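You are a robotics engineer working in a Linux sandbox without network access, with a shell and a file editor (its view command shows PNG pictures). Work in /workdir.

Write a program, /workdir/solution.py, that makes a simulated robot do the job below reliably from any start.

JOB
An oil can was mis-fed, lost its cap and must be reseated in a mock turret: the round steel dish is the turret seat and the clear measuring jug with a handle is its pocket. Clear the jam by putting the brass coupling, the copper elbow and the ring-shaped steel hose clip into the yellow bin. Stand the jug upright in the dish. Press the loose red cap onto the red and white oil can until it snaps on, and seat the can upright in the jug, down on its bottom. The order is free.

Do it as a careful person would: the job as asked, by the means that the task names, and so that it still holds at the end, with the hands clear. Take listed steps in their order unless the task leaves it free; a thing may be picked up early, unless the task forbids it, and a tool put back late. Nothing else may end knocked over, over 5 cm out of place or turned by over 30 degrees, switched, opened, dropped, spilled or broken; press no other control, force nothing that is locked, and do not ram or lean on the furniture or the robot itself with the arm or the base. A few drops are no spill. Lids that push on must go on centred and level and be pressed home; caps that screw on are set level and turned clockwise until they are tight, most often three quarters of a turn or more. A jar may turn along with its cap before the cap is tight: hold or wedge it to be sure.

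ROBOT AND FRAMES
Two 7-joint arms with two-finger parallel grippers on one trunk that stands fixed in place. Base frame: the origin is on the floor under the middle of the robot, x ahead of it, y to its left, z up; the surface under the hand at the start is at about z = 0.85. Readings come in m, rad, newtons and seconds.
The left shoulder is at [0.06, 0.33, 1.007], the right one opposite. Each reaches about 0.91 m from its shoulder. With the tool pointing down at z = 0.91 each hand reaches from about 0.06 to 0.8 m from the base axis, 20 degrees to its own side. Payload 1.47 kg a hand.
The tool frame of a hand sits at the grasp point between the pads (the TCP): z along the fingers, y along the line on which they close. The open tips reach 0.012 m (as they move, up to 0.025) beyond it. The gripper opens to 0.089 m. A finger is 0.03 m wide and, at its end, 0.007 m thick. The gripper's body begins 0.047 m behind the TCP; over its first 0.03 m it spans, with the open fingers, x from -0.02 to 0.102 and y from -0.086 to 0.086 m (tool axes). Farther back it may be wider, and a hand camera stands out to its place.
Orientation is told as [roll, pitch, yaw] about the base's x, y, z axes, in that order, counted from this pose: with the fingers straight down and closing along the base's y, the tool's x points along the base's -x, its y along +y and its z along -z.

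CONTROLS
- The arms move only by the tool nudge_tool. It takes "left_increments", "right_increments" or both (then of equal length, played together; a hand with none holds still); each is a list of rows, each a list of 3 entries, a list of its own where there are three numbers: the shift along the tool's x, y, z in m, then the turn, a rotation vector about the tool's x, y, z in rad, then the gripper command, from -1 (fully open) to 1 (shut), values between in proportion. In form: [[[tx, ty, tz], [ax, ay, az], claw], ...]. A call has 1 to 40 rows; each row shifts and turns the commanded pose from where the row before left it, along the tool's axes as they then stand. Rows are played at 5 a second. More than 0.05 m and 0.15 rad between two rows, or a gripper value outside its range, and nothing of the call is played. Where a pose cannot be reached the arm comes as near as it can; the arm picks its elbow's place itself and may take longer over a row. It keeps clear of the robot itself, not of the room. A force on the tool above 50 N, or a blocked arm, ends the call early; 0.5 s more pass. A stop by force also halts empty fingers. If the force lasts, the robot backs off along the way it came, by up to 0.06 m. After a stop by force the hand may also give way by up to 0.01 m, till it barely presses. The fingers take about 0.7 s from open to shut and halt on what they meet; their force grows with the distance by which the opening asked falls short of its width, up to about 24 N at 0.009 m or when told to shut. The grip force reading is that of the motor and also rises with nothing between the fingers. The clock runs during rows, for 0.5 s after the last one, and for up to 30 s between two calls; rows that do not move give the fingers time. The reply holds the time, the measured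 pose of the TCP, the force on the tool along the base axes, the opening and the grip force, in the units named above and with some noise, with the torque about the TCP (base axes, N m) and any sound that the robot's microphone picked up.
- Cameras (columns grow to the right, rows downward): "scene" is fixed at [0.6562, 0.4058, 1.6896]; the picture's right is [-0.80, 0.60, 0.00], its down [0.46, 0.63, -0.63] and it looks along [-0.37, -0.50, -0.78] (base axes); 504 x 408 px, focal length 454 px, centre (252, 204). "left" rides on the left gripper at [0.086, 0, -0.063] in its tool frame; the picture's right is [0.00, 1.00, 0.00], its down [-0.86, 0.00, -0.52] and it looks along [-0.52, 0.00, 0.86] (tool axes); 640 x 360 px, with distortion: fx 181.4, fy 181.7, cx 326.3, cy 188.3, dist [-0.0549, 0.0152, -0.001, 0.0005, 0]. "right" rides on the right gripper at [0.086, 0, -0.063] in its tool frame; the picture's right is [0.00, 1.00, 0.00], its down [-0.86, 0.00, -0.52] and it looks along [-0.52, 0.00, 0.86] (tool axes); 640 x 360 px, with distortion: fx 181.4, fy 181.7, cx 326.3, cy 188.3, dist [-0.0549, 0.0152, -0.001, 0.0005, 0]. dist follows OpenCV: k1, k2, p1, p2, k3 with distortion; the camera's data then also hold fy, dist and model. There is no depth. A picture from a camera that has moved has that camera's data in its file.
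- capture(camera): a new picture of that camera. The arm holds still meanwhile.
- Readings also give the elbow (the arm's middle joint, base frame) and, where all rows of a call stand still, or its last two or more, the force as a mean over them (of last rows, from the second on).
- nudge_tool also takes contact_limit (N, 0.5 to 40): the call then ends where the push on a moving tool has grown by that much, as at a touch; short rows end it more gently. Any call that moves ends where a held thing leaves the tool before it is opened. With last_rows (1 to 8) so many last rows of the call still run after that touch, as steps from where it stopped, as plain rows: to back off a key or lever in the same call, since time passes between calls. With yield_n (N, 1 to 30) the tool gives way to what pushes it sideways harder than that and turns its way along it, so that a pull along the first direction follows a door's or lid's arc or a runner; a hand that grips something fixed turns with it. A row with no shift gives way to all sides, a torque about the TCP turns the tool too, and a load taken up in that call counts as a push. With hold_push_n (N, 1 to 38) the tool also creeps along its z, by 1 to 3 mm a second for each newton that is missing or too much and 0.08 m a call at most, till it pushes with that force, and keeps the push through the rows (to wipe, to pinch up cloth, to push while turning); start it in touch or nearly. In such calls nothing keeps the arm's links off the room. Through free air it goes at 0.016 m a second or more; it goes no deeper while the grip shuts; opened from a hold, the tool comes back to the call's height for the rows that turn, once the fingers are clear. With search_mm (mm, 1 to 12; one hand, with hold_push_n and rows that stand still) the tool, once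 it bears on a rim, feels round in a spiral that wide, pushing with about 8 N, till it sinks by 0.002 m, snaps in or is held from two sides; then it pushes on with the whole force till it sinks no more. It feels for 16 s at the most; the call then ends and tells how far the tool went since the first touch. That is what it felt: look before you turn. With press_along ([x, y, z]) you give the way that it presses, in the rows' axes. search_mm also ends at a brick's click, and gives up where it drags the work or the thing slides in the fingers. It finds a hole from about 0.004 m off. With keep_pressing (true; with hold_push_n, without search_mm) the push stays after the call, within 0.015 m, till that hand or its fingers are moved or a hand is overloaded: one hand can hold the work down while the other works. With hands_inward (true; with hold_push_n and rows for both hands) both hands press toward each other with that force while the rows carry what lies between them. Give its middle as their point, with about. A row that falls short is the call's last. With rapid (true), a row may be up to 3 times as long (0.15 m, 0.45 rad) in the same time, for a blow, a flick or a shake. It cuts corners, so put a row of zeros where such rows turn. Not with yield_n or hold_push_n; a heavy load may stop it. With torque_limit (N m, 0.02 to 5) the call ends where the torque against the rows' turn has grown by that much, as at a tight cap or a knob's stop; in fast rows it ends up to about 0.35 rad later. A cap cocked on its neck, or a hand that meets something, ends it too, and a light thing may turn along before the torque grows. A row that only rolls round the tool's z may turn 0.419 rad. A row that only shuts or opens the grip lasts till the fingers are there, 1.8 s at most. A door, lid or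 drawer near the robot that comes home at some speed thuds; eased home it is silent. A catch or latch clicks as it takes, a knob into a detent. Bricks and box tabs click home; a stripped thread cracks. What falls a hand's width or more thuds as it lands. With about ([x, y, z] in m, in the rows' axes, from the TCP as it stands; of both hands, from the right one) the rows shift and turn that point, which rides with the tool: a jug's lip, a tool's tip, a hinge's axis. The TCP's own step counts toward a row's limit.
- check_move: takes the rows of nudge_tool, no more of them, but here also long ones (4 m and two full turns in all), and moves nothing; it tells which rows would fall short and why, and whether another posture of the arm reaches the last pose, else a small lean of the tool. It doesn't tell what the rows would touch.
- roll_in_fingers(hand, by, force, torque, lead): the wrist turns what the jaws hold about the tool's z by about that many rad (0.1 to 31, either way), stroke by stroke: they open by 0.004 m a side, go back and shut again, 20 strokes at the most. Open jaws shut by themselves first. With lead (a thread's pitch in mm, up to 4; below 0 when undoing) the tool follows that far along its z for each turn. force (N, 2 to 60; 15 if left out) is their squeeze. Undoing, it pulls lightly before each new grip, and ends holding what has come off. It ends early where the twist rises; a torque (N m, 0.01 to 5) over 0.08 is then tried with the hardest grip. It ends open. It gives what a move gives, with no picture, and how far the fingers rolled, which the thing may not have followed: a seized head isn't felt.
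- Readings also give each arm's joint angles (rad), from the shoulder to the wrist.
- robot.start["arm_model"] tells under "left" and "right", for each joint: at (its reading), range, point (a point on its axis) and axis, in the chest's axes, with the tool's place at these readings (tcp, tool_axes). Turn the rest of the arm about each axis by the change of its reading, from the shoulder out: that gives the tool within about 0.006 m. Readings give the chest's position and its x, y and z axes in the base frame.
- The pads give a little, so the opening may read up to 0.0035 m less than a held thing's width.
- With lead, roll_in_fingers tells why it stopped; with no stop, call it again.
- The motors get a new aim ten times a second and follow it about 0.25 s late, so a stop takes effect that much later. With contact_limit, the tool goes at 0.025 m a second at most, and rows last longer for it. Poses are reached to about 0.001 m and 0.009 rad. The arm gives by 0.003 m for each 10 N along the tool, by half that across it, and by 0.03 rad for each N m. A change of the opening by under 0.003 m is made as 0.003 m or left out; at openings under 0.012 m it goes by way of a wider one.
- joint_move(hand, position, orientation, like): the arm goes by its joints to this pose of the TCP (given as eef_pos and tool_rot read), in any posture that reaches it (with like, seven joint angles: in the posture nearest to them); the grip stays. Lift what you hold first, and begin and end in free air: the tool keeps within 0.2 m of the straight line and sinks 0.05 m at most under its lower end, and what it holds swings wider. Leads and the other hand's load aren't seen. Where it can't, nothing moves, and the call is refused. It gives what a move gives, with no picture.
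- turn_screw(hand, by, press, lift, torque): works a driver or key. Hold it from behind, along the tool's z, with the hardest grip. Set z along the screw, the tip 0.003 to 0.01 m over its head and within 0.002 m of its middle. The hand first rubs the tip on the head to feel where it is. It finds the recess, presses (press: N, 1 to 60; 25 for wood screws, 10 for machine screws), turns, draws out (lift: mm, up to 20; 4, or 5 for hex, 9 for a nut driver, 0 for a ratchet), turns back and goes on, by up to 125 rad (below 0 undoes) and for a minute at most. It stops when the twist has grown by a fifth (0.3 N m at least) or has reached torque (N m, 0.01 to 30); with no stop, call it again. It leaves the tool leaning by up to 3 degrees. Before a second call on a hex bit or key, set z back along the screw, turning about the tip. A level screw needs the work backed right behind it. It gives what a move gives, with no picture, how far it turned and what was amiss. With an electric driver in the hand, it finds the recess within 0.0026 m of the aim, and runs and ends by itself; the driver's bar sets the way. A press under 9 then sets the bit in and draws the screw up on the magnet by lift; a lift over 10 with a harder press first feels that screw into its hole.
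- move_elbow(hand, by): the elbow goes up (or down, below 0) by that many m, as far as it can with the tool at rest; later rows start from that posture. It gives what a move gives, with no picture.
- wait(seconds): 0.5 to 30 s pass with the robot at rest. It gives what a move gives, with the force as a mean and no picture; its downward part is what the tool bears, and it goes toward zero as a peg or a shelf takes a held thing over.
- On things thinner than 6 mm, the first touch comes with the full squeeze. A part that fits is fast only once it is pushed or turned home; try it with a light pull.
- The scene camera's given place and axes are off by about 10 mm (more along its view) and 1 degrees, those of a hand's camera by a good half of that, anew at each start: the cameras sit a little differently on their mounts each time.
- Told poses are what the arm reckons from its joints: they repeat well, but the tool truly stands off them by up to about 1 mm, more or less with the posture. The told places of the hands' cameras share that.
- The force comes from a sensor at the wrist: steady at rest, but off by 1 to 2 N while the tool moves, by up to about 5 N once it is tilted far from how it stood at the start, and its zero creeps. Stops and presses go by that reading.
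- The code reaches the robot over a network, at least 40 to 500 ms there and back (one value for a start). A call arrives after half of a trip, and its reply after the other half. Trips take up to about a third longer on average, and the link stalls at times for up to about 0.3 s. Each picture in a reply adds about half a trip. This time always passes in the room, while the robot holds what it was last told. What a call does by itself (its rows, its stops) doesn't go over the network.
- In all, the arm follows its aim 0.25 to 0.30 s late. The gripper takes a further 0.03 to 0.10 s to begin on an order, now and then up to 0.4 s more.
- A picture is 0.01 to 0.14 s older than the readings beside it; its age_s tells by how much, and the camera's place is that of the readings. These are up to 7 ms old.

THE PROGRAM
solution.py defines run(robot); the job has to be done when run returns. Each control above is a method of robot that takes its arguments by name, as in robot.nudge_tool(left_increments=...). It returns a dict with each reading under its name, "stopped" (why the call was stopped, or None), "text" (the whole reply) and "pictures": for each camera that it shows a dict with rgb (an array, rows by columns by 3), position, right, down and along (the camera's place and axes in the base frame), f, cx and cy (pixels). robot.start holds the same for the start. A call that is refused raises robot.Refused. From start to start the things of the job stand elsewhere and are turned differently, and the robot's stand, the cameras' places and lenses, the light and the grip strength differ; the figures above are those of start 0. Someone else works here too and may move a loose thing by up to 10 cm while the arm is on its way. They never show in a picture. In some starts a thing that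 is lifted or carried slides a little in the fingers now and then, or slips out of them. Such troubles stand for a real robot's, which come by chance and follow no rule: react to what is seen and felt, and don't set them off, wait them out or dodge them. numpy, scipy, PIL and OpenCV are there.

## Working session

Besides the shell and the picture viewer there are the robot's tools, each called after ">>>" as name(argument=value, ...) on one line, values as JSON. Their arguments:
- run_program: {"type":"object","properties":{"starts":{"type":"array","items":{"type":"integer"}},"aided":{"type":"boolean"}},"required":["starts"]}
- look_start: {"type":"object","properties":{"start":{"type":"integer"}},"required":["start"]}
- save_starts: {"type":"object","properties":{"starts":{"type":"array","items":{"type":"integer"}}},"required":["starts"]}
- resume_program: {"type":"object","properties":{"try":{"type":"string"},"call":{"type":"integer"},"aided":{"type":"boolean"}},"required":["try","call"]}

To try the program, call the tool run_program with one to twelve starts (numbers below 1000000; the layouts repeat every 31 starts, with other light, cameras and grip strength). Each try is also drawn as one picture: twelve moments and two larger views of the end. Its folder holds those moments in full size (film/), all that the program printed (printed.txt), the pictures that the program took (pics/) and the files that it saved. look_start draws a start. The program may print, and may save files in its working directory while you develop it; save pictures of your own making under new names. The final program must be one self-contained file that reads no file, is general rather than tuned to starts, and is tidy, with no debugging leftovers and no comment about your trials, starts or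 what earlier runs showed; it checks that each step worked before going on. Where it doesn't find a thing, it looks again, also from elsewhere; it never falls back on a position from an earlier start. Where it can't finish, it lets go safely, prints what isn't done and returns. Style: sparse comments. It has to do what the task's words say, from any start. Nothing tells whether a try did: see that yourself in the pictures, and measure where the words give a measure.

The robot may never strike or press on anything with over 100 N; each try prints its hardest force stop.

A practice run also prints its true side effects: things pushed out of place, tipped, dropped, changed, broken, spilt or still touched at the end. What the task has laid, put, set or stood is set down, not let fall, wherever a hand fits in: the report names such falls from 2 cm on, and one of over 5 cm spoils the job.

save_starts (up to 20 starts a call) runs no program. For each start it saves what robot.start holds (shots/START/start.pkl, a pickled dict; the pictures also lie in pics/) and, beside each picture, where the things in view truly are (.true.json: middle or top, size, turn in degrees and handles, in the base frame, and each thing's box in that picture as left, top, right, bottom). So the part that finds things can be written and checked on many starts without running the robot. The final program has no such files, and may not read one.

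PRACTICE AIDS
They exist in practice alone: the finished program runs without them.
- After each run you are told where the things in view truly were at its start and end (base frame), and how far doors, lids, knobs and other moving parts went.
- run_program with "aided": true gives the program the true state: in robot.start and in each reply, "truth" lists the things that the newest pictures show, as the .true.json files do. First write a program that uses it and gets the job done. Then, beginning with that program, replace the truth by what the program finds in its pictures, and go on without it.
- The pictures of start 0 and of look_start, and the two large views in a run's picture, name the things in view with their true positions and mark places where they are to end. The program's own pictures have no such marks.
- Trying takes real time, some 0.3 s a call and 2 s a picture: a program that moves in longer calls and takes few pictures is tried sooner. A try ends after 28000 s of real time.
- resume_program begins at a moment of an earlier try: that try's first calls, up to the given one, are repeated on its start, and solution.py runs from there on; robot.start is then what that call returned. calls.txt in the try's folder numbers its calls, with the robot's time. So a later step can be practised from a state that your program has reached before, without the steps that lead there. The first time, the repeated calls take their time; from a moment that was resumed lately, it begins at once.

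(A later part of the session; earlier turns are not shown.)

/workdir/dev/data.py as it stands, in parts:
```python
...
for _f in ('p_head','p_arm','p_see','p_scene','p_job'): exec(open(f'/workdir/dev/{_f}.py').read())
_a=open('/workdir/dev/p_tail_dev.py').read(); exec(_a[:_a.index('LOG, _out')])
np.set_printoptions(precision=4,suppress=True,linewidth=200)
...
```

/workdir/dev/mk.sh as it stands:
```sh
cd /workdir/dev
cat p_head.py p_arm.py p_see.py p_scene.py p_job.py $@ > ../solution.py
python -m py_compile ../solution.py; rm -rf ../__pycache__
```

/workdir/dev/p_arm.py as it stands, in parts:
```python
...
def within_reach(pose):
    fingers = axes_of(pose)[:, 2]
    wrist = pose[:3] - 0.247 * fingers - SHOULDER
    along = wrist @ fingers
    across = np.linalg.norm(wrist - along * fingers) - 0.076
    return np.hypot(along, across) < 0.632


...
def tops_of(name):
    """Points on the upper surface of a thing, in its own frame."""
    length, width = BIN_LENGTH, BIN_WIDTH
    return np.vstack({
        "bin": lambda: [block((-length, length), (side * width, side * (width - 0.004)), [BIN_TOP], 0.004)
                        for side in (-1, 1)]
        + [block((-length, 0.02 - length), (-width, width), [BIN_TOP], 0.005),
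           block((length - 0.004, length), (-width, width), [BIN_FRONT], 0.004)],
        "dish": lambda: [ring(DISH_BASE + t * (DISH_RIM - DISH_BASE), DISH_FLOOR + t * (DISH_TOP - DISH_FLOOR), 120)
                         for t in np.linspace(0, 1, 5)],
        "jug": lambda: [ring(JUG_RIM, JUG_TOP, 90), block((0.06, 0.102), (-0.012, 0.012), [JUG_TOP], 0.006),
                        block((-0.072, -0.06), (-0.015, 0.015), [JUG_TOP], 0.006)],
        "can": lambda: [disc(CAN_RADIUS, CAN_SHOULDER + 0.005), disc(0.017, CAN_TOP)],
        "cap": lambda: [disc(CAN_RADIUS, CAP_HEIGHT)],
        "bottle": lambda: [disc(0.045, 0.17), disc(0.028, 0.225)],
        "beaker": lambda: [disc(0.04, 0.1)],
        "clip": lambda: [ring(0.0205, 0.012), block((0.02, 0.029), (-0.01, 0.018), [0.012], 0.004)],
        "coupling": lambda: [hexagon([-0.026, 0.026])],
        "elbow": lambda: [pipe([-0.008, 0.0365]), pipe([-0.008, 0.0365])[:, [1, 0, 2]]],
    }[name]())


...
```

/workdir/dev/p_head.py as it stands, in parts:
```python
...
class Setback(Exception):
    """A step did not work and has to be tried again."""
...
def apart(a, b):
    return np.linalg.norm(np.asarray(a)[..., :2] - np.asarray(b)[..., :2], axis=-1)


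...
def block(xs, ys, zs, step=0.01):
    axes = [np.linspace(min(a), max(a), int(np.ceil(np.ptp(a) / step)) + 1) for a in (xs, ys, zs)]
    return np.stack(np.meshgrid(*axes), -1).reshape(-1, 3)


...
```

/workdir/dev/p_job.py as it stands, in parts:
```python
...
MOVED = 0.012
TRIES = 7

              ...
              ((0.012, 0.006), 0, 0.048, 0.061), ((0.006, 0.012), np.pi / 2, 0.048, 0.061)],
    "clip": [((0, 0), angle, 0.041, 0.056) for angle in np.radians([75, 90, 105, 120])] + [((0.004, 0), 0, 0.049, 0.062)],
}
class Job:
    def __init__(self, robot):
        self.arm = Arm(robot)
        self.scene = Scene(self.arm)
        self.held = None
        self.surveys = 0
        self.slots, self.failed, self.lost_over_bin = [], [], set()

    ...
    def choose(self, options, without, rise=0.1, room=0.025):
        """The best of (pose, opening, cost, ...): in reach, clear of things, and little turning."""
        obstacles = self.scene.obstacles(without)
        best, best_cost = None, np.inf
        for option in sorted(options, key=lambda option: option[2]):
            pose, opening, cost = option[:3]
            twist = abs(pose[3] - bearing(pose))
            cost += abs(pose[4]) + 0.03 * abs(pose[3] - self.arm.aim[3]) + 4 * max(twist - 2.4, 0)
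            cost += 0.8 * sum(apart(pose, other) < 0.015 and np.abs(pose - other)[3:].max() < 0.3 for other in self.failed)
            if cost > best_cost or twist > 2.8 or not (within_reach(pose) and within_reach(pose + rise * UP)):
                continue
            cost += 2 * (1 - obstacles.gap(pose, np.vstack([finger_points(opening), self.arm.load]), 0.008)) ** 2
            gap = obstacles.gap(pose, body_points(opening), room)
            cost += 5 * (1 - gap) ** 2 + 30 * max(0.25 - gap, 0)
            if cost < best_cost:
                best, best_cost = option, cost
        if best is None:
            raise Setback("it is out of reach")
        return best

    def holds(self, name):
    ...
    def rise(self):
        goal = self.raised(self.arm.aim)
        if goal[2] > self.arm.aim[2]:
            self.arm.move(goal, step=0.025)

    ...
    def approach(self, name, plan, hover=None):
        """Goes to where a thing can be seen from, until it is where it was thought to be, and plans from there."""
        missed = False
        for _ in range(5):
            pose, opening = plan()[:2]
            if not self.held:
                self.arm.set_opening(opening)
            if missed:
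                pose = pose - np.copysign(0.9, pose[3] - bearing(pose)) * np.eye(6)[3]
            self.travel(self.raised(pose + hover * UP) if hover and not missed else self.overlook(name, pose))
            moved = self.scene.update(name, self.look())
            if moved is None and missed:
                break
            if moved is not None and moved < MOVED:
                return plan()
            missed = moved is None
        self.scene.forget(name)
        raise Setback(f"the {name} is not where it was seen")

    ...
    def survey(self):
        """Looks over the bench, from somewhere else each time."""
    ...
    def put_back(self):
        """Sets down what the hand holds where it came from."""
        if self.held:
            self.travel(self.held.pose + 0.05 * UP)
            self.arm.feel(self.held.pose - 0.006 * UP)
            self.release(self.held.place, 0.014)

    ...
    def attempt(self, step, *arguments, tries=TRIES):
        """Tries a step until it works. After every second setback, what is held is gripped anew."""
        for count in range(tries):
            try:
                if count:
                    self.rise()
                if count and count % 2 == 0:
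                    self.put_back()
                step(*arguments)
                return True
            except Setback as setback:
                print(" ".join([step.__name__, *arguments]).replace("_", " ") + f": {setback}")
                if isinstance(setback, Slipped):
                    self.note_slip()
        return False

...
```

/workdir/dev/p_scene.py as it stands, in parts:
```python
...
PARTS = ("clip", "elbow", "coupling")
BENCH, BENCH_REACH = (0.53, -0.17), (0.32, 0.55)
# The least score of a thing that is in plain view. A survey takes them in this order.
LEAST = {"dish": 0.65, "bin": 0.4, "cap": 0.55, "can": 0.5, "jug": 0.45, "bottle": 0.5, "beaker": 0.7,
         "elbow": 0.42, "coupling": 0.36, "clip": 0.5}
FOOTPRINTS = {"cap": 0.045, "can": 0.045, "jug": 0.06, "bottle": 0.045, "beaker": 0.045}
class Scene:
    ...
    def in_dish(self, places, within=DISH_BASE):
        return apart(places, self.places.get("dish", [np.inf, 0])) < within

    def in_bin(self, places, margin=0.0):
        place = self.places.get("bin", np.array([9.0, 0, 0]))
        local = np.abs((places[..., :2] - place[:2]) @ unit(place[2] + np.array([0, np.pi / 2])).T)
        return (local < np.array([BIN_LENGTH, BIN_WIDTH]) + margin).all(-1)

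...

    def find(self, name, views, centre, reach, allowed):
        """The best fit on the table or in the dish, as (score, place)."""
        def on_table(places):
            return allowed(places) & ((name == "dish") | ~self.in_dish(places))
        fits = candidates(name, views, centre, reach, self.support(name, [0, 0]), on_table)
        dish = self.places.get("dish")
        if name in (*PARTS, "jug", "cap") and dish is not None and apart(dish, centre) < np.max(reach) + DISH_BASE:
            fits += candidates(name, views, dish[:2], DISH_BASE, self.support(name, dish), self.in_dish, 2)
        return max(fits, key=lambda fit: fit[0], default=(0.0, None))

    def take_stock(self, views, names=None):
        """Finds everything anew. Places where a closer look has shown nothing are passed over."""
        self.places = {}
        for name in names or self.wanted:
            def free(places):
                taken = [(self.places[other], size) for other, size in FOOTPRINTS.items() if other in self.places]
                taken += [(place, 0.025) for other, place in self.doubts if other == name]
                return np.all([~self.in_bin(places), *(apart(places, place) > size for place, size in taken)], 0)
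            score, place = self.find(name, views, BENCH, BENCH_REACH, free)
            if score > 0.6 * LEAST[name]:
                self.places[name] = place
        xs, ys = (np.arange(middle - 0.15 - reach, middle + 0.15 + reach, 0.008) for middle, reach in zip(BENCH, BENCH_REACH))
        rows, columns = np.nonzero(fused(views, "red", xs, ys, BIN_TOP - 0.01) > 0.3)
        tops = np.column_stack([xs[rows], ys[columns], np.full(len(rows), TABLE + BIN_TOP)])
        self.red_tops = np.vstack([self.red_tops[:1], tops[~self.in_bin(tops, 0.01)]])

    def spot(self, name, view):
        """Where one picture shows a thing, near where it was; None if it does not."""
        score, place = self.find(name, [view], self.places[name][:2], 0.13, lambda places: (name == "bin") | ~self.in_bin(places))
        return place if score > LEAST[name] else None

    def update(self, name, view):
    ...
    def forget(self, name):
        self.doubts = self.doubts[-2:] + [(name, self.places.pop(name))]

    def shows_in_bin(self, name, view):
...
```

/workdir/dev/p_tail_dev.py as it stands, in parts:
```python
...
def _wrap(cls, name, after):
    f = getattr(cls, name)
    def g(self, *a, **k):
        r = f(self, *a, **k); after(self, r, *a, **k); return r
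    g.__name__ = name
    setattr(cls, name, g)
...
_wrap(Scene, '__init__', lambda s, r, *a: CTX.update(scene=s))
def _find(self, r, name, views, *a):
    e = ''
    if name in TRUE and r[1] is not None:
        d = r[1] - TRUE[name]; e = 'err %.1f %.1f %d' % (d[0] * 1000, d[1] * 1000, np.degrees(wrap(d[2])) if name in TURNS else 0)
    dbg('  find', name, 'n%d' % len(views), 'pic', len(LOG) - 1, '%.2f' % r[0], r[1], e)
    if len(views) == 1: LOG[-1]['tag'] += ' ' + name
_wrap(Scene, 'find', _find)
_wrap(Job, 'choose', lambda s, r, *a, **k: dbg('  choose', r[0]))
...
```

```bash
cd /workdir/dev; cp p_job.py p_job_v2.py; cp p_scene.py p_scene_v2.py; python - <<'EOF'
import re
def sub(f, a, b, n=1):
    s=open(f).read(); assert s.count(a)>=1, (f,a); 
    if n==1: assert s.count(a)==1, (f,a,s.count(a))
    open(f,'w').write(s.replace(a,b))
sub('p_arm.py','return np.hypot(along, across) < 0.632','return np.hypot(along, across) < 0.632 and np.hypot(*wrist[:2]) > 0.15')
sub('p_arm.py','block((0.02, 0.029), (-0.01, 0.018), [0.012], 0.004)','block((0.02, 0.029), (-0.014, 0.014), [0.012], 0.004)')
sub('p_scene.py','"clip": 0.5}','"clip": 0.62}')
sub('p_scene.py','''BENCH, BENCH_REACH = (0.53, -0.17), (0.32, 0.55)
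''','''BENCH, BENCH_REACH = (0.53, -0.17), (0.32, 0.55)
JAM_REACH = 0.36
''')
sub('p_scene.py','''    def find(self, name, views, centre, reach, allowed):
        """The best fit on the table or in the dish, as (score, place)."""
''','''    def find(self, name, views, centre, reach, allowed, least):
        """The places on the table or in the dish where a thing fits well enough, each as (score, place)."""
''')
sub('p_scene.py','''        return max(fits, key=lambda fit: fit[0], default=(0.0, None))
''','''        return [fit for fit in fits if fit[0] > least]
''')
sub('p_scene.py','''        """Finds everything anew. Places where a closer look has shown nothing are passed over."""
        self.places = {}
        for name in names or self.wanted:
            def free(places):
                taken = [(self.places[other], size) for other, size in FOOTPRINTS.items() if other in self.places]
                taken += [(place, 0.025) for other, place in self.doubts if other == name]
                return np.all([~self.in_bin(places), *(apart(places, place) > size for place, size in taken)], 0)
            score, place = self.find(name, views, BENCH, BENCH_REACH, free)
            if score > 0.6 * LEAST[name]:
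                self.places[name] = place
''','''        """Finds everything anew. A place that has led to nothing before counts for less."""
        self.places = {}
        for name in names or self.wanted:
            def free(places):
                near = self.in_dish(places, JAM_REACH) | (name not in PARTS)
                clear = [apart(places, self.places[other]) > size for other, size in FOOTPRINTS.items() if other in self.places]
                return np.all([near, ~self.in_bin(places), *clear], 0)

            def trust(fit):
                return fit[0] * 0.6 ** sum(other == name and apart(place, fit[1]) < 0.025 for other, place in self.doubts)
            fits = self.find(name, views, BENCH, BENCH_REACH, free, 0.6 * LEAST[name])
            if fits:
                self.places[name] = max(fits, key=trust)[1]
''')
sub('p_scene.py','''        score, place = self.find(name, [view], self.places[name][:2], 0.13, lambda places: (name == "bin") | ~self.in_bin(places))
        return place if score > LEAST[name] else None
''','''        def free(places):
            return ~self.in_bin(places) | (name == "bin")
        fits = self.find(name, [view], self.places[name][:2], 0.13, free, LEAST[name])
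        return max(fits, key=lambda fit: fit[0], default=(0, None))[1]
''')
sub('p_scene.py','''        self.doubts = self.doubts[-2:] + [(name, self.places.pop(name))]
''','''        if name in self.places:
            self.doubts.append((name, self.places.pop(name)))
''')
sub('p_job.py','TRIES = 7','TRIES = 9')
sub('p_job.py','np.radians([75, 90, 105, 120])] + [((0.004','np.radians([75, 90, 105])] + [((0.004')
sub('p_job.py','''        self.held = None
        self.surveys = 0
''','''        self.held = self.sought = self.chosen = None
        self.surveys = 0
''')
sub('p_job.py','''            raise Setback("it is out of reach")
''','''            raise Setback("it is out of reach")
        self.chosen = best[0]
''')
sub('p_job.py','''        missed = False
        for _ in range(5):''','''        self.sought, missed = name, False
        for _ in range(5):''')
s=open('p_job.py').read()
s=re.sub(r' *self\.failed\.append\(pose\)\n','',s)
open('p_job.py','w').write(s)
sub('p_job.py','''        """Tries a step until it works. After every second setback, what is held is gripped anew."""
        for count in range(tries):
            try:
                if count:
                    self.rise()
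                if count and count % 2 == 0:
                    self.put_back()
''','''        """Tries a step until it works: with another pose each time, and now and then with a new grip or a new survey."""
        for count in range(tries):
            self.chosen = None
            try:
                if count:
                    self.rise()
                if count and count % 2 == 0:
                    self.put_back()
                if count and count % 3 == 0:
                    self.scene.forget(self.sought)
''')
sub('p_job.py','''                if isinstance(setback, Slipped):
''','''                if self.chosen is not None:
                    self.failed.append(self.chosen)
                if isinstance(setback, Slipped):
''')
sub('p_tail_dev.py','''def _find(self, r, name, views, *a):
    e = \'\'''','''def _find(self, r, name, views, *a):
    e = \'\'; others = sorted(['%.2f' % f[0] for f in r])[::-1][1:]; r = max(r, key=lambda f: f[0], default=(0, None))''')
sub('p_tail_dev.py',"'%.2f' % r[0], r[1], e)","'%.2f' % r[0], r[1], e, *others)")
sub('p_tail_dev.py',"_wrap(Scene, 'find', _find)","""_f0 = Scene.find
def _f1(self, name, views, centre, reach, allowed, least):
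    r = _f0(self, name, views, centre, reach, allowed, 0); _find(self, r, name, views); return [f for f in r if f[0] > least]
Scene.find = _f1""")
EOF
sh mk.sh p_tail_dev.py; grep -n "failed" p_job.py
```

```text
28:        self.slots, self.failed, self.lost_over_bin = [], [], set()
40:            cost += 0.8 * sum(apart(pose, other) < 0.015 and np.abs(pose - other)[3:].max() < 0.3 for other in self.failed)
452:                    self.failed.append(self.chosen)
```

>>> run_program(starts=[76,56,58,51,41,32,33,34,35,36,37,43], aided=true)

```text
start 76: the program ran to its end; ended at 598 s after 262 calls; force stops 0; side effects: none; picture: runs/013_start76/film.png
truly, at the start (base frame, m): fluxed brass coupling middle [0.587, -0.284, 0.878], turned 52.0 degrees; parts bin middle [0.57, -0.463, 0.912], turned 90.0 degrees; copper elbow middle [0.541, -0.248, 0.876], turned 52.0 degrees; hose clip middle [0.753, -0.392, 0.856], turned -114.0 degrees; measuring jug middle [0.476, 0.066, 0.922], turned -88.0 degrees; steel parts dish middle [0.563, -0.265, 0.871], turned 52.0 degrees; penetrating oil can middle [0.708, -0.003, 0.931], turned 69.0 degrees; lid middle [0.51, -0.1, 0.873], turned 0.0 degrees
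truly, at the end (base frame, m): fluxed brass coupling middle [0.611, -0.428, 0.867], turned 105.0 degrees; parts bin middle [0.57, -0.463, 0.912], turned 90.0 degrees; copper elbow middle [0.619, -0.496, 0.866], turned -176.0 degrees; hose clip middle [0.724, -0.454, 0.855], turned -35.0 degrees; measuring jug middle [0.564, -0.279, 0.936], turned -83.0 degrees; steel parts dish middle [0.563, -0.265, 0.871], turned 52.0 degrees; penetrating oil can middle [0.565, -0.262, 0.949], turned 73.0 degrees; lid middle [0.565, -0.262, 1.021], turned 16.0 degrees; copper pipe offcut middle [0.552, -0.438, 0.862], turned 3.0 degrees; copper pipe offcut middle [0.535, -0.469, 0.862], turned 0.0 degrees; copper pipe offcut middle [0.548, -0.49, 0.862], turned -2.0 degrees; washing-up liquid middle [0.82, -0.06, 0.962], turned -90.0 degrees
truly, parts that move: kitchen scale tare button slides from 0 (shut) to 2 (open) mm: -0 at the start, -0 to -0 on the way, -0 at the end
clear clip: the fingers met something on the way down
clear clip: it slipped out of the fingers
clear clip: the fingers met something on the way down
clear clip: the clip is not where it was seen
clear clip: the grip missed
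clear clip: the fingers met something on the way down
clear clip: the clip has moved
clear clip: the clip is not where it was seen
clear clip: the fingers met something on the way down
clear coupling: it slipped out of the fingers
clear coupling: it slipped out of the fingers
Not done: the clip is not in the bin.

start 56: the program ran to its end; ended at 492 s after 235 calls; force stops 0; side effects: none; picture: runs/013_start56/film.png
truly, at the start (base frame, m): fluxed brass coupling middle [0.413, -0.308, 0.878], turned -93.0 degrees; parts bin middle [0.381, -0.585, 0.912], turned 8.0 degrees; copper elbow middle [0.471, -0.312, 0.876], turned -93.0 degrees; hose clip middle [0.591, -0.441, 0.856], turned 38.0 degrees; measuring jug middle [0.479, 0.08, 0.922], turned -52.0 degrees; steel parts dish middle [0.443, -0.31, 0.871], turned -93.0 degrees; penetrating oil can middle [0.606, -0.18, 0.931], turned 40.0 degrees; lid middle [0.36, -0.05, 0.873], turned 0.0 degrees
truly, at the end (base frame, m): fluxed brass coupling middle [0.347, -0.629, 0.878], turned 7.0 degrees; parts bin middle [0.381, -0.585, 0.912], turned 8.0 degrees; copper elbow middle [0.418, -0.619, 0.866], turned -77.0 degrees; hose clip middle [0.353, -0.637, 0.86], turned 131.0 degrees; measuring jug middle [0.453, -0.321, 0.936], turned -55.0 degrees; steel parts dish middle [0.443, -0.31, 0.871], turned -93.0 degrees; penetrating oil can middle [0.443, -0.31, 0.949], turned 40.0 degrees; lid middle [0.443, -0.31, 1.021], turned 0.0 degrees; washing-up liquid middle [0.67, -0.01, 0.962], turned -90.0 degrees; kitchen scale tare button middle [0.384, 0.375, 0.869], slid to -0.0 (shut 0.0, open 0.002); lab beaker middle [0.748, -0.22, 0.897], turned 0.0 degrees; kitchen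 scale middle [0.47, 0.43, 0.859], turned -90.0 degrees
truly, parts that move: kitchen scale tare button slides from 0 (shut) to 2 (open) mm: -0 at the start, -0 to -0 on the way, -0 at the end
stand jug: the jug has moved
seat can: the can is not seated
seat can: the can is not seated
seat can: the can is not seated
seat can: the cap is not where it was seen
seat can: the cap is not where it was seen
Done.

start 58: the program ran to its end; ended at 550 s after 245 calls; force stops 0; side effects: none; picture: runs/013_start58/film.png
truly, at the start (base frame, m): fluxed brass coupling middle [0.409, -0.268, 0.878], turned 81.0 degrees; parts bin middle [0.37, -0.49, 0.912], turned 90.0 degrees; copper elbow middle [0.351, -0.259, 0.876], turned 81.0 degrees; hose clip middle [0.544, -0.407, 0.856], turned -98.0 degrees; measuring jug middle [0.383, 0.164, 0.922], turned -173.0 degrees; steel parts dish middle [0.379, -0.263, 0.871], turned 81.0 degrees; penetrating oil can middle [0.529, 0.014, 0.931], turned 170.0 degrees; lid middle [0.36, -0.1, 0.873], turned 0.0 degrees; washing-up liquid middle [0.67, -0.06, 0.962], turned -90.0 degrees; kitchen scale tare button middle [0.384, 0.325, 0.869], slid to -0.0 (shut 0.0, open 0.002); copper pipe offcut middle [0.352, -0.465, 0.862], turned 3.0 degrees; funnel middle [0.69, 0.14, 0.912], turned 30.0 degrees; copper pipe offcut middle [0.34, -0.497, 0.862], turned 0.0 degrees
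truly, at the end (base frame, m): fluxed brass coupling middle [0.409, -0.528, 0.868], turned -91.0 degrees; parts bin middle [0.37, -0.49, 0.912], turned 90.0 degrees; copper elbow middle [0.418, -0.461, 0.866], turned 165.0 degrees; hose clip middle [0.559, -0.415, 0.869], turned -136.0 degrees; measuring jug middle [0.365, -0.264, 0.936], turned -174.0 degrees; steel parts dish middle [0.379, -0.263, 0.871], turned 81.0 degrees; penetrating oil can middle [0.383, -0.261, 0.949], turned 170.0 degrees; lid middle [0.383, -0.261, 1.021], turned 0.0 degrees; copper pipe offcut middle [0.352, -0.465, 0.862], turned 3.0 degrees; copper pipe offcut middle [0.34, -0.497, 0.862], turned 0.0 degrees; copper pipe offcut middle [0.346, -0.517, 0.862], turned -2.0 degrees; kitchen scale tare button middle [0.384, 0.325, 0.869], slid to -0.0 (shut 0.0, open 0.002); kitchen scale middle [0.47, 0.38, 0.859], turned -90.0 degrees
truly, parts that move: kitchen scale tare button slides from 0 (shut) to 2 (open) mm: -0 at the start, -0 to -0 on the way, -0 at the end
clear clip: it slipped out of the fingers
clear clip: the clip is not where it was seen
clear clip: the clip is nowhere to be seen
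clear clip: the clip is not where it was seen
clear clip: the clip is nowhere to be seen
clear clip: the grip missed
clear clip: the clip is nowhere to be seen
clear clip: the clip is nowhere to be seen
clear clip: the grip missed
Not done: the clip is not in the bin.

start 51: the program ran to its end; ended at 408 s after 174 calls; force stops 0; side effects: none; picture: runs/013_start51/film.png
truly, at the start (base frame, m): fluxed brass coupling middle [0.352, -0.177, 0.878], turned -91.0 degrees; parts bin middle [0.322, -0.397, 0.912], turned 7.0 degrees; copper elbow middle [0.41, -0.179, 0.876], turned -91.0 degrees; hose clip middle [0.45, -0.353, 0.856], turned 166.0 degrees; measuring jug middle [0.478, 0.152, 0.922], turned -103.0 degrees; steel parts dish middle [0.382, -0.178, 0.871], turned -91.0 degrees; penetrating oil can middle [0.595, -0.119, 0.931], turned -34.0 degrees; lid middle [0.36, -0.05, 0.873], turned 0.0 degrees; copper pipe offcut middle [0.311, -0.368, 0.862], turned -83.0 degrees; copper pipe offcut middle [0.344, -0.376, 0.862], turned -80.0 degrees; copper pipe offcut middle [0.293, -0.382, 0.862], turned -86.0 degrees; washing-up liquid middle [0.67, -0.01, 0.962], turned -90.0 degrees
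truly, at the end (base frame, m): fluxed brass coupling middle [0.362, -0.422, 0.876], turned 179.0 degrees; parts bin middle [0.321, -0.397, 0.912], turned 7.0 degrees; copper elbow middle [0.288, -0.476, 0.866], turned -173.0 degrees; hose clip middle [0.359, -0.441, 0.86], turned -61.0 degrees; measuring jug middle [0.373, -0.188, 0.936], turned -132.0 degrees; steel parts dish middle [0.382, -0.178, 0.871], turned -91.0 degrees; penetrating oil can middle [0.382, -0.176, 0.949], turned -34.0 degrees; lid middle [0.382, -0.176, 1.021], turned -30.0 degrees; copper pipe offcut middle [0.344, -0.377, 0.862], turned -80.0 degrees; copper pipe offcut middle [0.311, -0.368, 0.862], turned -83.0 degrees; copper pipe offcut middle [0.293, -0.383, 0.862], turned -86.0 degrees; kitchen scale tare button middle [0.384, 0.375, 0.869], slid to -0.0 (shut 0.0, open 0.002); washing-up liquid middle [0.67, -0.01, 0.962], turned -90.0 degrees; kitchen scale middle [0.47, 0.43, 0.859], turned -90.0 degrees
truly, parts that move: kitchen scale tare button slides from 0 (shut) to 2 (open) mm: -0 at the start, -0 to -0 on the way, -0 at the end
clear clip: it slipped out of the fingers
clear clip: it slipped out of the fingers
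clear elbow: it met something on the way down
clear elbow: it met something on the way down
clear coupling: the coupling has moved
Done.

start 41: the program ran to its end; ended at 254 s after 120 calls; force stops 0; side effects: none; picture: runs/013_start41/film.png
truly, at the start (base frame, m): fluxed brass coupling middle [0.319, -0.341, 0.878], turned -151.0 degrees; parts bin middle [0.306, -0.606, 0.912], turned 94.0 degrees; copper elbow middle [0.348, -0.391, 0.876], turned -151.0 degrees; hose clip middle [0.531, -0.472, 0.856], turned 2.0 degrees; measuring jug middle [0.44, 0.161, 0.922], turned -79.0 degrees; steel parts dish middle [0.334, -0.367, 0.871], turned -151.0 degrees; penetrating oil can middle [0.396, -0.042, 0.931], turned 11.0 degrees; lid middle [0.31, -0.05, 0.873], turned 0.0 degrees; washing-up liquid middle [0.62, -0.01, 0.962], turned -90.0 degrees
truly, at the end (base frame, m): fluxed brass coupling middle [0.344, -0.565, 0.878], turned -85.0 degrees; parts bin middle [0.306, -0.606, 0.912], turned 94.0 degrees; copper elbow middle [0.357, -0.636, 0.866], turned -176.0 degrees; hose clip middle [0.35, -0.569, 0.86], turned 1.0 degrees; measuring jug middle [0.338, -0.383, 0.936], turned -79.0 degrees; steel parts dish middle [0.334, -0.367, 0.871], turned -151.0 degrees; penetrating oil can middle [0.335, -0.371, 0.949], turned 11.0 degrees; lid middle [0.335, -0.371, 1.021], turned 0.0 degrees; kitchen scale tare button middle [0.334, 0.375, 0.869], slid to -0.0 (shut 0.0, open 0.002); kitchen scale middle [0.42, 0.43, 0.859], turned -90.0 degrees; copper pipe offcut middle [0.273, -0.615, 0.862], turned 3.0 degrees; copper pipe offcut middle [0.287, -0.634, 0.862], turned 1.0 degrees
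truly, parts that move: kitchen scale tare button slides from 0 (shut) to 2 (open) mm: -0 at the start, -0 to -0 on the way, -0 at the end
Done.

start 32: the program ran to its end; ended at 301 s after 132 calls; force stops 0; side effects: none; picture: runs/013_start32/film.png
truly, at the start (base frame, m): fluxed brass coupling middle [0.327, -0.151, 0.878], turned 0.0 degrees; parts bin middle [0.302, -0.349, 0.912], turned -175.0 degrees; copper elbow middle [0.327, -0.093, 0.876], turned 0.0 degrees; hose clip middle [0.551, -0.244, 0.856], turned -145.0 degrees; measuring jug middle [0.32, 0.159, 0.922], turned 10.0 degrees; steel parts dish middle [0.327, -0.121, 0.871], turned 0.0 degrees; penetrating oil can middle [0.483, 0.129, 0.931], turned -79.0 degrees; lid middle [0.31, 0.0, 0.873], turned 0.0 degrees; washing-up liquid middle [0.62, 0.04, 0.962], turned -90.0 degrees; funnel middle [0.64, 0.24, 0.912], turned 30.0 degrees
truly, at the end (base frame, m): fluxed brass coupling middle [0.266, -0.295, 0.868], turned 170.0 degrees; parts bin middle [0.302, -0.349, 0.912], turned -175.0 degrees; copper elbow middle [0.328, -0.3, 0.876], turned -83.0 degrees; hose clip middle [0.341, -0.297, 0.86], turned 91.0 degrees; measuring jug middle [0.342, -0.117, 0.936], turned 12.0 degrees; steel parts dish middle [0.327, -0.121, 0.871], turned 0.0 degrees; penetrating oil can middle [0.328, -0.118, 0.949], turned -78.0 degrees; lid middle [0.328, -0.118, 1.021], turned 46.0 degrees; kitchen scale tare button middle [0.334, 0.425, 0.869], slid to -0.0 (shut 0.0, open 0.002); copper pipe offcut middle [0.279, -0.369, 0.862], turned 98.0 degrees; copper pipe offcut middle [0.331, -0.367, 0.862], turned 91.0 degrees; copper pipe offcut middle [0.311, -0.381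, 0.862], turned 95.0 degrees; kitchen scale middle [0.42, 0.48, 0.859], turned -90.0 degrees
truly, parts that move: kitchen scale tare button slides from 0 (shut) to 2 (open) mm: -0 at the start, -0 to -0 on the way, -0 at the end
stand jug: the jug has moved
seat can: the can is not seated
Done.

start 33: the program ran to its end; ended at 288 s after 120 calls; force stops 0; side effects: none; picture: runs/013_start33/film.png
truly, at the start (base frame, m): fluxed brass coupling middle [0.364, -0.281, 0.878], turned 91.0 degrees; parts bin middle [0.352, -0.49, 0.912], turned 90.0 degrees; copper elbow middle [0.306, -0.283, 0.876], turned 91.0 degrees; hose clip middle [0.489, -0.331, 0.856], turned -87.0 degrees; measuring jug middle [0.332, 0.14, 0.922], turned 7.0 degrees; steel parts dish middle [0.334, -0.282, 0.871], turned 91.0 degrees; penetrating oil can middle [0.525, -0.246, 0.931], turned -88.0 degrees; lid middle [0.36, -0.1, 0.873], turned 0.0 degrees; washing-up liquid middle [0.67, -0.06, 0.962], turned -90.0 degrees; copper pipe offcut middle [0.334, -0.465, 0.862], turned 3.0 degrees
truly, at the end (base frame, m): fluxed brass coupling middle [0.391, -0.451, 0.878], turned -89.0 degrees; parts bin middle [0.352, -0.49, 0.912], turned 90.0 degrees; copper elbow middle [0.388, -0.526, 0.866], turned 13.0 degrees; hose clip middle [0.401, -0.456, 0.86], turned -30.0 degrees; measuring jug middle [0.35, -0.283, 0.936], turned 7.0 degrees; steel parts dish middle [0.334, -0.282, 0.871], turned 91.0 degrees; penetrating oil can middle [0.337, -0.287, 0.949], turned -88.0 degrees; lid middle [0.337, -0.287, 1.021], turned 1.0 degrees; copper pipe offcut middle [0.334, -0.465, 0.862], turned 3.0 degrees; copper pipe offcut middle [0.322, -0.497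, 0.862], turned 0.0 degrees; copper pipe offcut middle [0.333, -0.517, 0.862], turned -3.0 degrees; kitchen scale tare button middle [0.384, 0.325, 0.869], slid to -0.0 (shut 0.0, open 0.002); kitchen scale middle [0.47, 0.38, 0.859], turned -90.0 degrees
truly, parts that move: kitchen scale tare button slides from 0 (shut) to 2 (open) mm: -0 at the start, -0 to -0 on the way, -0 at the end
Done.

start 34: the program ran to its end; ended at 281 s after 142 calls; force stops 0; side effects: none; picture: runs/013_start34/film.png
truly, at the start (base frame, m): fluxed brass coupling middle [0.457, -0.201, 0.878], turned -167.0 degrees; parts bin middle [0.467, -0.44, 0.912], turned 90.0 degrees; copper elbow middle [0.47, -0.257, 0.876], turned -167.0 degrees; hose clip middle [0.636, -0.182, 0.856], turned 161.0 degrees; measuring jug middle [0.446, 0.118, 0.922], turned -105.0 degrees; steel parts dish middle [0.464, -0.23, 0.871], turned -167.0 degrees; penetrating oil can middle [0.512, -0.04, 0.931], turned 82.0 degrees; washing-up liquid middle [0.67, -0.01, 0.962], turned -90.0 degrees; lid middle [0.36, -0.05, 0.873], turned 0.0 degrees; funnel middle [0.69, 0.19, 0.912], turned 30.0 degrees
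truly, at the end (base frame, m): fluxed brass coupling middle [0.508, -0.406, 0.878], turned -107.0 degrees; parts bin middle [0.467, -0.44, 0.912], turned 90.0 degrees; copper elbow middle [0.498, -0.472, 0.866], turned 14.0 degrees; hose clip middle [0.519, -0.401, 0.86], turned -118.0 degrees; measuring jug middle [0.462, -0.244, 0.936], turned -106.0 degrees; steel parts dish middle [0.464, -0.23, 0.871], turned -167.0 degrees; penetrating oil can middle [0.467, -0.229, 0.949], turned 82.0 degrees; lid middle [0.467, -0.229, 1.021], turned -4.0 degrees; copper pipe offcut middle [0.437, -0.447, 0.862], turned 0.0 degrees; copper pipe offcut middle [0.448, -0.466, 0.862], turned -1.0 degrees; kitchen scale tare button middle [0.384, 0.375, 0.869], slid to -0.0 (shut 0.0, open 0.002); washing-up liquid middle [0.67, -0.01, 0.962], turned -90.0 degrees; kitchen scale middle [0.47, 0.43, 0.859], turned -90.0 degrees
truly, parts that move: kitchen scale tare button slides from 0 (shut) to 2 (open) mm: -0 at the start, -0 to -0 on the way, -0 at the end
clear clip: it slipped out of the fingers
cap can: it slipped out of the fingers
Done.

start 35: the program ran to its end; ended at 298 s after 132 calls; force stops 0; side effects: none; picture: runs/013_start35/film.png
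truly, at the start (base frame, m): fluxed brass coupling middle [0.381, -0.285, 0.878], turned -19.0 degrees; parts bin middle [0.419, -0.49, 0.912], turned 90.0 degrees; copper elbow middle [0.4, -0.23, 0.876], turned -19.0 degrees; hose clip middle [0.574, -0.257, 0.856], turned -168.0 degrees; measuring jug middle [0.456, 0.108, 0.922], turned -63.0 degrees; steel parts dish middle [0.391, -0.257, 0.871], turned -19.0 degrees; penetrating oil can middle [0.54, -0.178, 0.931], turned 99.0 degrees; copper pipe offcut middle [0.401, -0.465, 0.862], turned 3.0 degrees; lid middle [0.41, -0.1, 0.873], turned 0.0 degrees; copper pipe offcut middle [0.389, -0.497, 0.862], turned 0.0 degrees; copper pipe offcut middle [0.401, -0.517, 0.862], turned -3.0 degrees; washing-up liquid middle [0.72, -0.06, 0.962], turned -90.0 degrees
truly, at the end (base frame, m): fluxed brass coupling middle [0.458, -0.455, 0.877], turned 87.0 degrees; parts bin middle [0.419, -0.49, 0.912], turned 90.0 degrees; copper elbow middle [0.468, -0.523, 0.866], turned -178.0 degrees; measuring jug middle [0.397, -0.269, 0.936], turned -61.0 degrees; steel parts dish middle [0.391, -0.257, 0.871], turned -19.0 degrees; penetrating oil can middle [0.39, -0.253, 0.949], turned 97.0 degrees; lid middle [0.39, -0.253, 1.021], turned -2.0 degrees; copper pipe offcut middle [0.384, -0.497, 0.862], turned -1.0 degrees; copper pipe offcut middle [0.397, -0.518, 0.862], turned -2.0 degrees; kitchen scale tare button middle [0.434, 0.325, 0.869], slid to -0.0 (shut 0.0, open 0.002); lab beaker middle [0.747, -0.2, 0.897], turned 0.0 degrees
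truly, parts that move: kitchen scale tare button slides from 0 (shut) to 2 (open) mm: -0 at the start, -0 to -0 on the way, -0 at the end
clear clip: it slipped out of the fingers
Done.

start 36: the program ran to its end; ended at 282 s after 126 calls; force stops 0; side effects: none; picture: runs/013_start36/film.png
truly, at the start (base frame, m): fluxed brass coupling middle [0.38, -0.3, 0.878], turned 166.0 degrees; parts bin middle [0.374, -0.572, 0.912], turned 15.0 degrees; copper elbow middle [0.366, -0.356, 0.876], turned 166.0 degrees; hose clip middle [0.58, -0.352, 0.856], turned 126.0 degrees; measuring jug middle [0.388, 0.141, 0.922], turned 132.0 degrees; steel parts dish middle [0.373, -0.329, 0.871], turned 166.0 degrees; penetrating oil can middle [0.49, -0.09, 0.931], turned 58.0 degrees; lid middle [0.36, -0.1, 0.873], turned 0.0 degrees; washing-up liquid middle [0.67, -0.06, 0.962], turned -90.0 degrees
truly, at the end (base frame, m): fluxed brass coupling middle [0.35, -0.619, 0.878], turned 17.0 degrees; parts bin middle [0.374, -0.572, 0.912], turned 15.0 degrees; copper elbow middle [0.418, -0.607, 0.867], turned 95.0 degrees; hose clip middle [0.346, -0.631, 0.86], turned -87.0 degrees; measuring jug middle [0.362, -0.319, 0.936], turned 133.0 degrees; steel parts dish middle [0.373, -0.329, 0.871], turned 166.0 degrees; penetrating oil can middle [0.374, -0.331, 0.949], turned 58.0 degrees; lid middle [0.374, -0.331, 1.021], turned 0.0 degrees; kitchen scale tare button middle [0.384, 0.325, 0.869], slid to -0.0 (shut 0.0, open 0.002); kitchen scale middle [0.47, 0.38, 0.859], turned -90.0 degrees
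truly, parts that move: kitchen scale tare button slides from 0 (shut) to 2 (open) mm: -0 at the start, -0 to -0 on the way, -0 at the end
seat can: the can is not seated
Done.

start 37: the program ran to its end; ended at 266 s after 121 calls; force stops 0; side effects: none; picture: runs/013_start37/film.png
truly, at the start (base frame, m): fluxed brass coupling middle [0.364, -0.291, 0.878], turned 140.0 degrees; parts bin middle [0.376, -0.555, 0.912], turned -175.0 degrees; copper elbow middle [0.327, -0.335, 0.876], turned 140.0 degrees; hose clip middle [0.525, -0.412, 0.856], turned -94.0 degrees; measuring jug middle [0.406, 0.16, 0.922], turned -115.0 degrees; steel parts dish middle [0.345, -0.314, 0.871], turned 140.0 degrees; penetrating oil can middle [0.545, -0.162, 0.931], turned -141.0 degrees; lid middle [0.36, -0.05, 0.873], turned 0.0 degrees; washing-up liquid middle [0.67, -0.01, 0.962], turned -90.0 degrees
truly, at the end (base frame, m): fluxed brass coupling middle [0.411, -0.513, 0.878], turned -172.0 degrees; parts bin middle [0.376, -0.555, 0.912], turned -175.0 degrees; copper elbow middle [0.341, -0.521, 0.867], turned -79.0 degrees; hose clip middle [0.405, -0.503, 0.86], turned -89.0 degrees; measuring jug middle [0.335, -0.327, 0.936], turned -116.0 degrees; steel parts dish middle [0.345, -0.314, 0.871], turned 140.0 degrees; penetrating oil can middle [0.342, -0.314, 0.949], turned -140.0 degrees; lid middle [0.342, -0.314, 1.021], turned 1.0 degrees; copper pipe offcut middle [0.353, -0.58, 0.862], turned 98.0 degrees; copper pipe offcut middle [0.405, -0.573, 0.862], turned 92.0 degrees; copper pipe offcut middle [0.386, -0.584, 0.862], turned 95.0 degrees; kitchen scale tare button middle [0.384, 0.375, 0.869], slid to -0.0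 (shut 0.0, open 0.002); kitchen scale middle [0.47, 0.43, 0.859], turned -90.0 degrees
truly, parts that move: kitchen scale tare button slides from 0 (shut) to 2 (open) mm: -0 at the start, -0 to -0 on the way, -0 at the end
Done.

start 43: the program ran to its end; ended at 277 s after 121 calls; force stops 0; side effects: none; picture: runs/013_start43/film.png
truly, at the start (base frame, m): fluxed brass coupling middle [0.432, -0.319, 0.878], turned 107.0 degrees; parts bin middle [0.393, -0.582, 0.912], turned -26.0 degrees; copper elbow middle [0.376, -0.336, 0.876], turned 107.0 degrees; hose clip middle [0.566, -0.348, 0.856], turned 79.0 degrees; measuring jug middle [0.51, 0.054, 0.922], turned 14.0 degrees; steel parts dish middle [0.403, -0.328, 0.871], turned 107.0 degrees; penetrating oil can middle [0.685, -0.432, 0.931], turned -150.0 degrees; lid middle [0.41, -0.1, 0.873], turned 0.0 degrees; copper pipe offcut middle [0.4, -0.552, 0.862], turned -116.0 degrees; copper pipe offcut middle [0.423, -0.577, 0.862], turned -113.0 degrees
truly, at the end (base frame, m): fluxed brass coupling middle [0.405, -0.644, 0.878], turned 139.0 degrees; parts bin middle [0.393, -0.582, 0.912], turned -26.0 degrees; copper elbow middle [0.348, -0.613, 0.866], turned -101.0 degrees; hose clip middle [0.411, -0.634, 0.86], turned 54.0 degrees; measuring jug middle [0.417, -0.327, 0.936], turned 14.0 degrees; steel parts dish middle [0.403, -0.328, 0.871], turned 107.0 degrees; penetrating oil can middle [0.407, -0.33, 0.949], turned -149.0 degrees; lid middle [0.407, -0.33, 1.021], turned 1.0 degrees; copper pipe offcut middle [0.379, -0.549, 0.862], turned -119.0 degrees; copper pipe offcut middle [0.4, -0.552, 0.862], turned -116.0 degrees; copper pipe offcut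 middle [0.424, -0.573, 0.862], turned -113.0 degrees; kitchen scale tare button middle [0.434, 0.325, 0.869], slid to -0.0 (shut 0.0, open 0.002)
truly, parts that move: kitchen scale tare button slides from 0 (shut) to 2 (open) mm: -0 at the start, -0 to -0 on the way, -0 at the end
Done.
```

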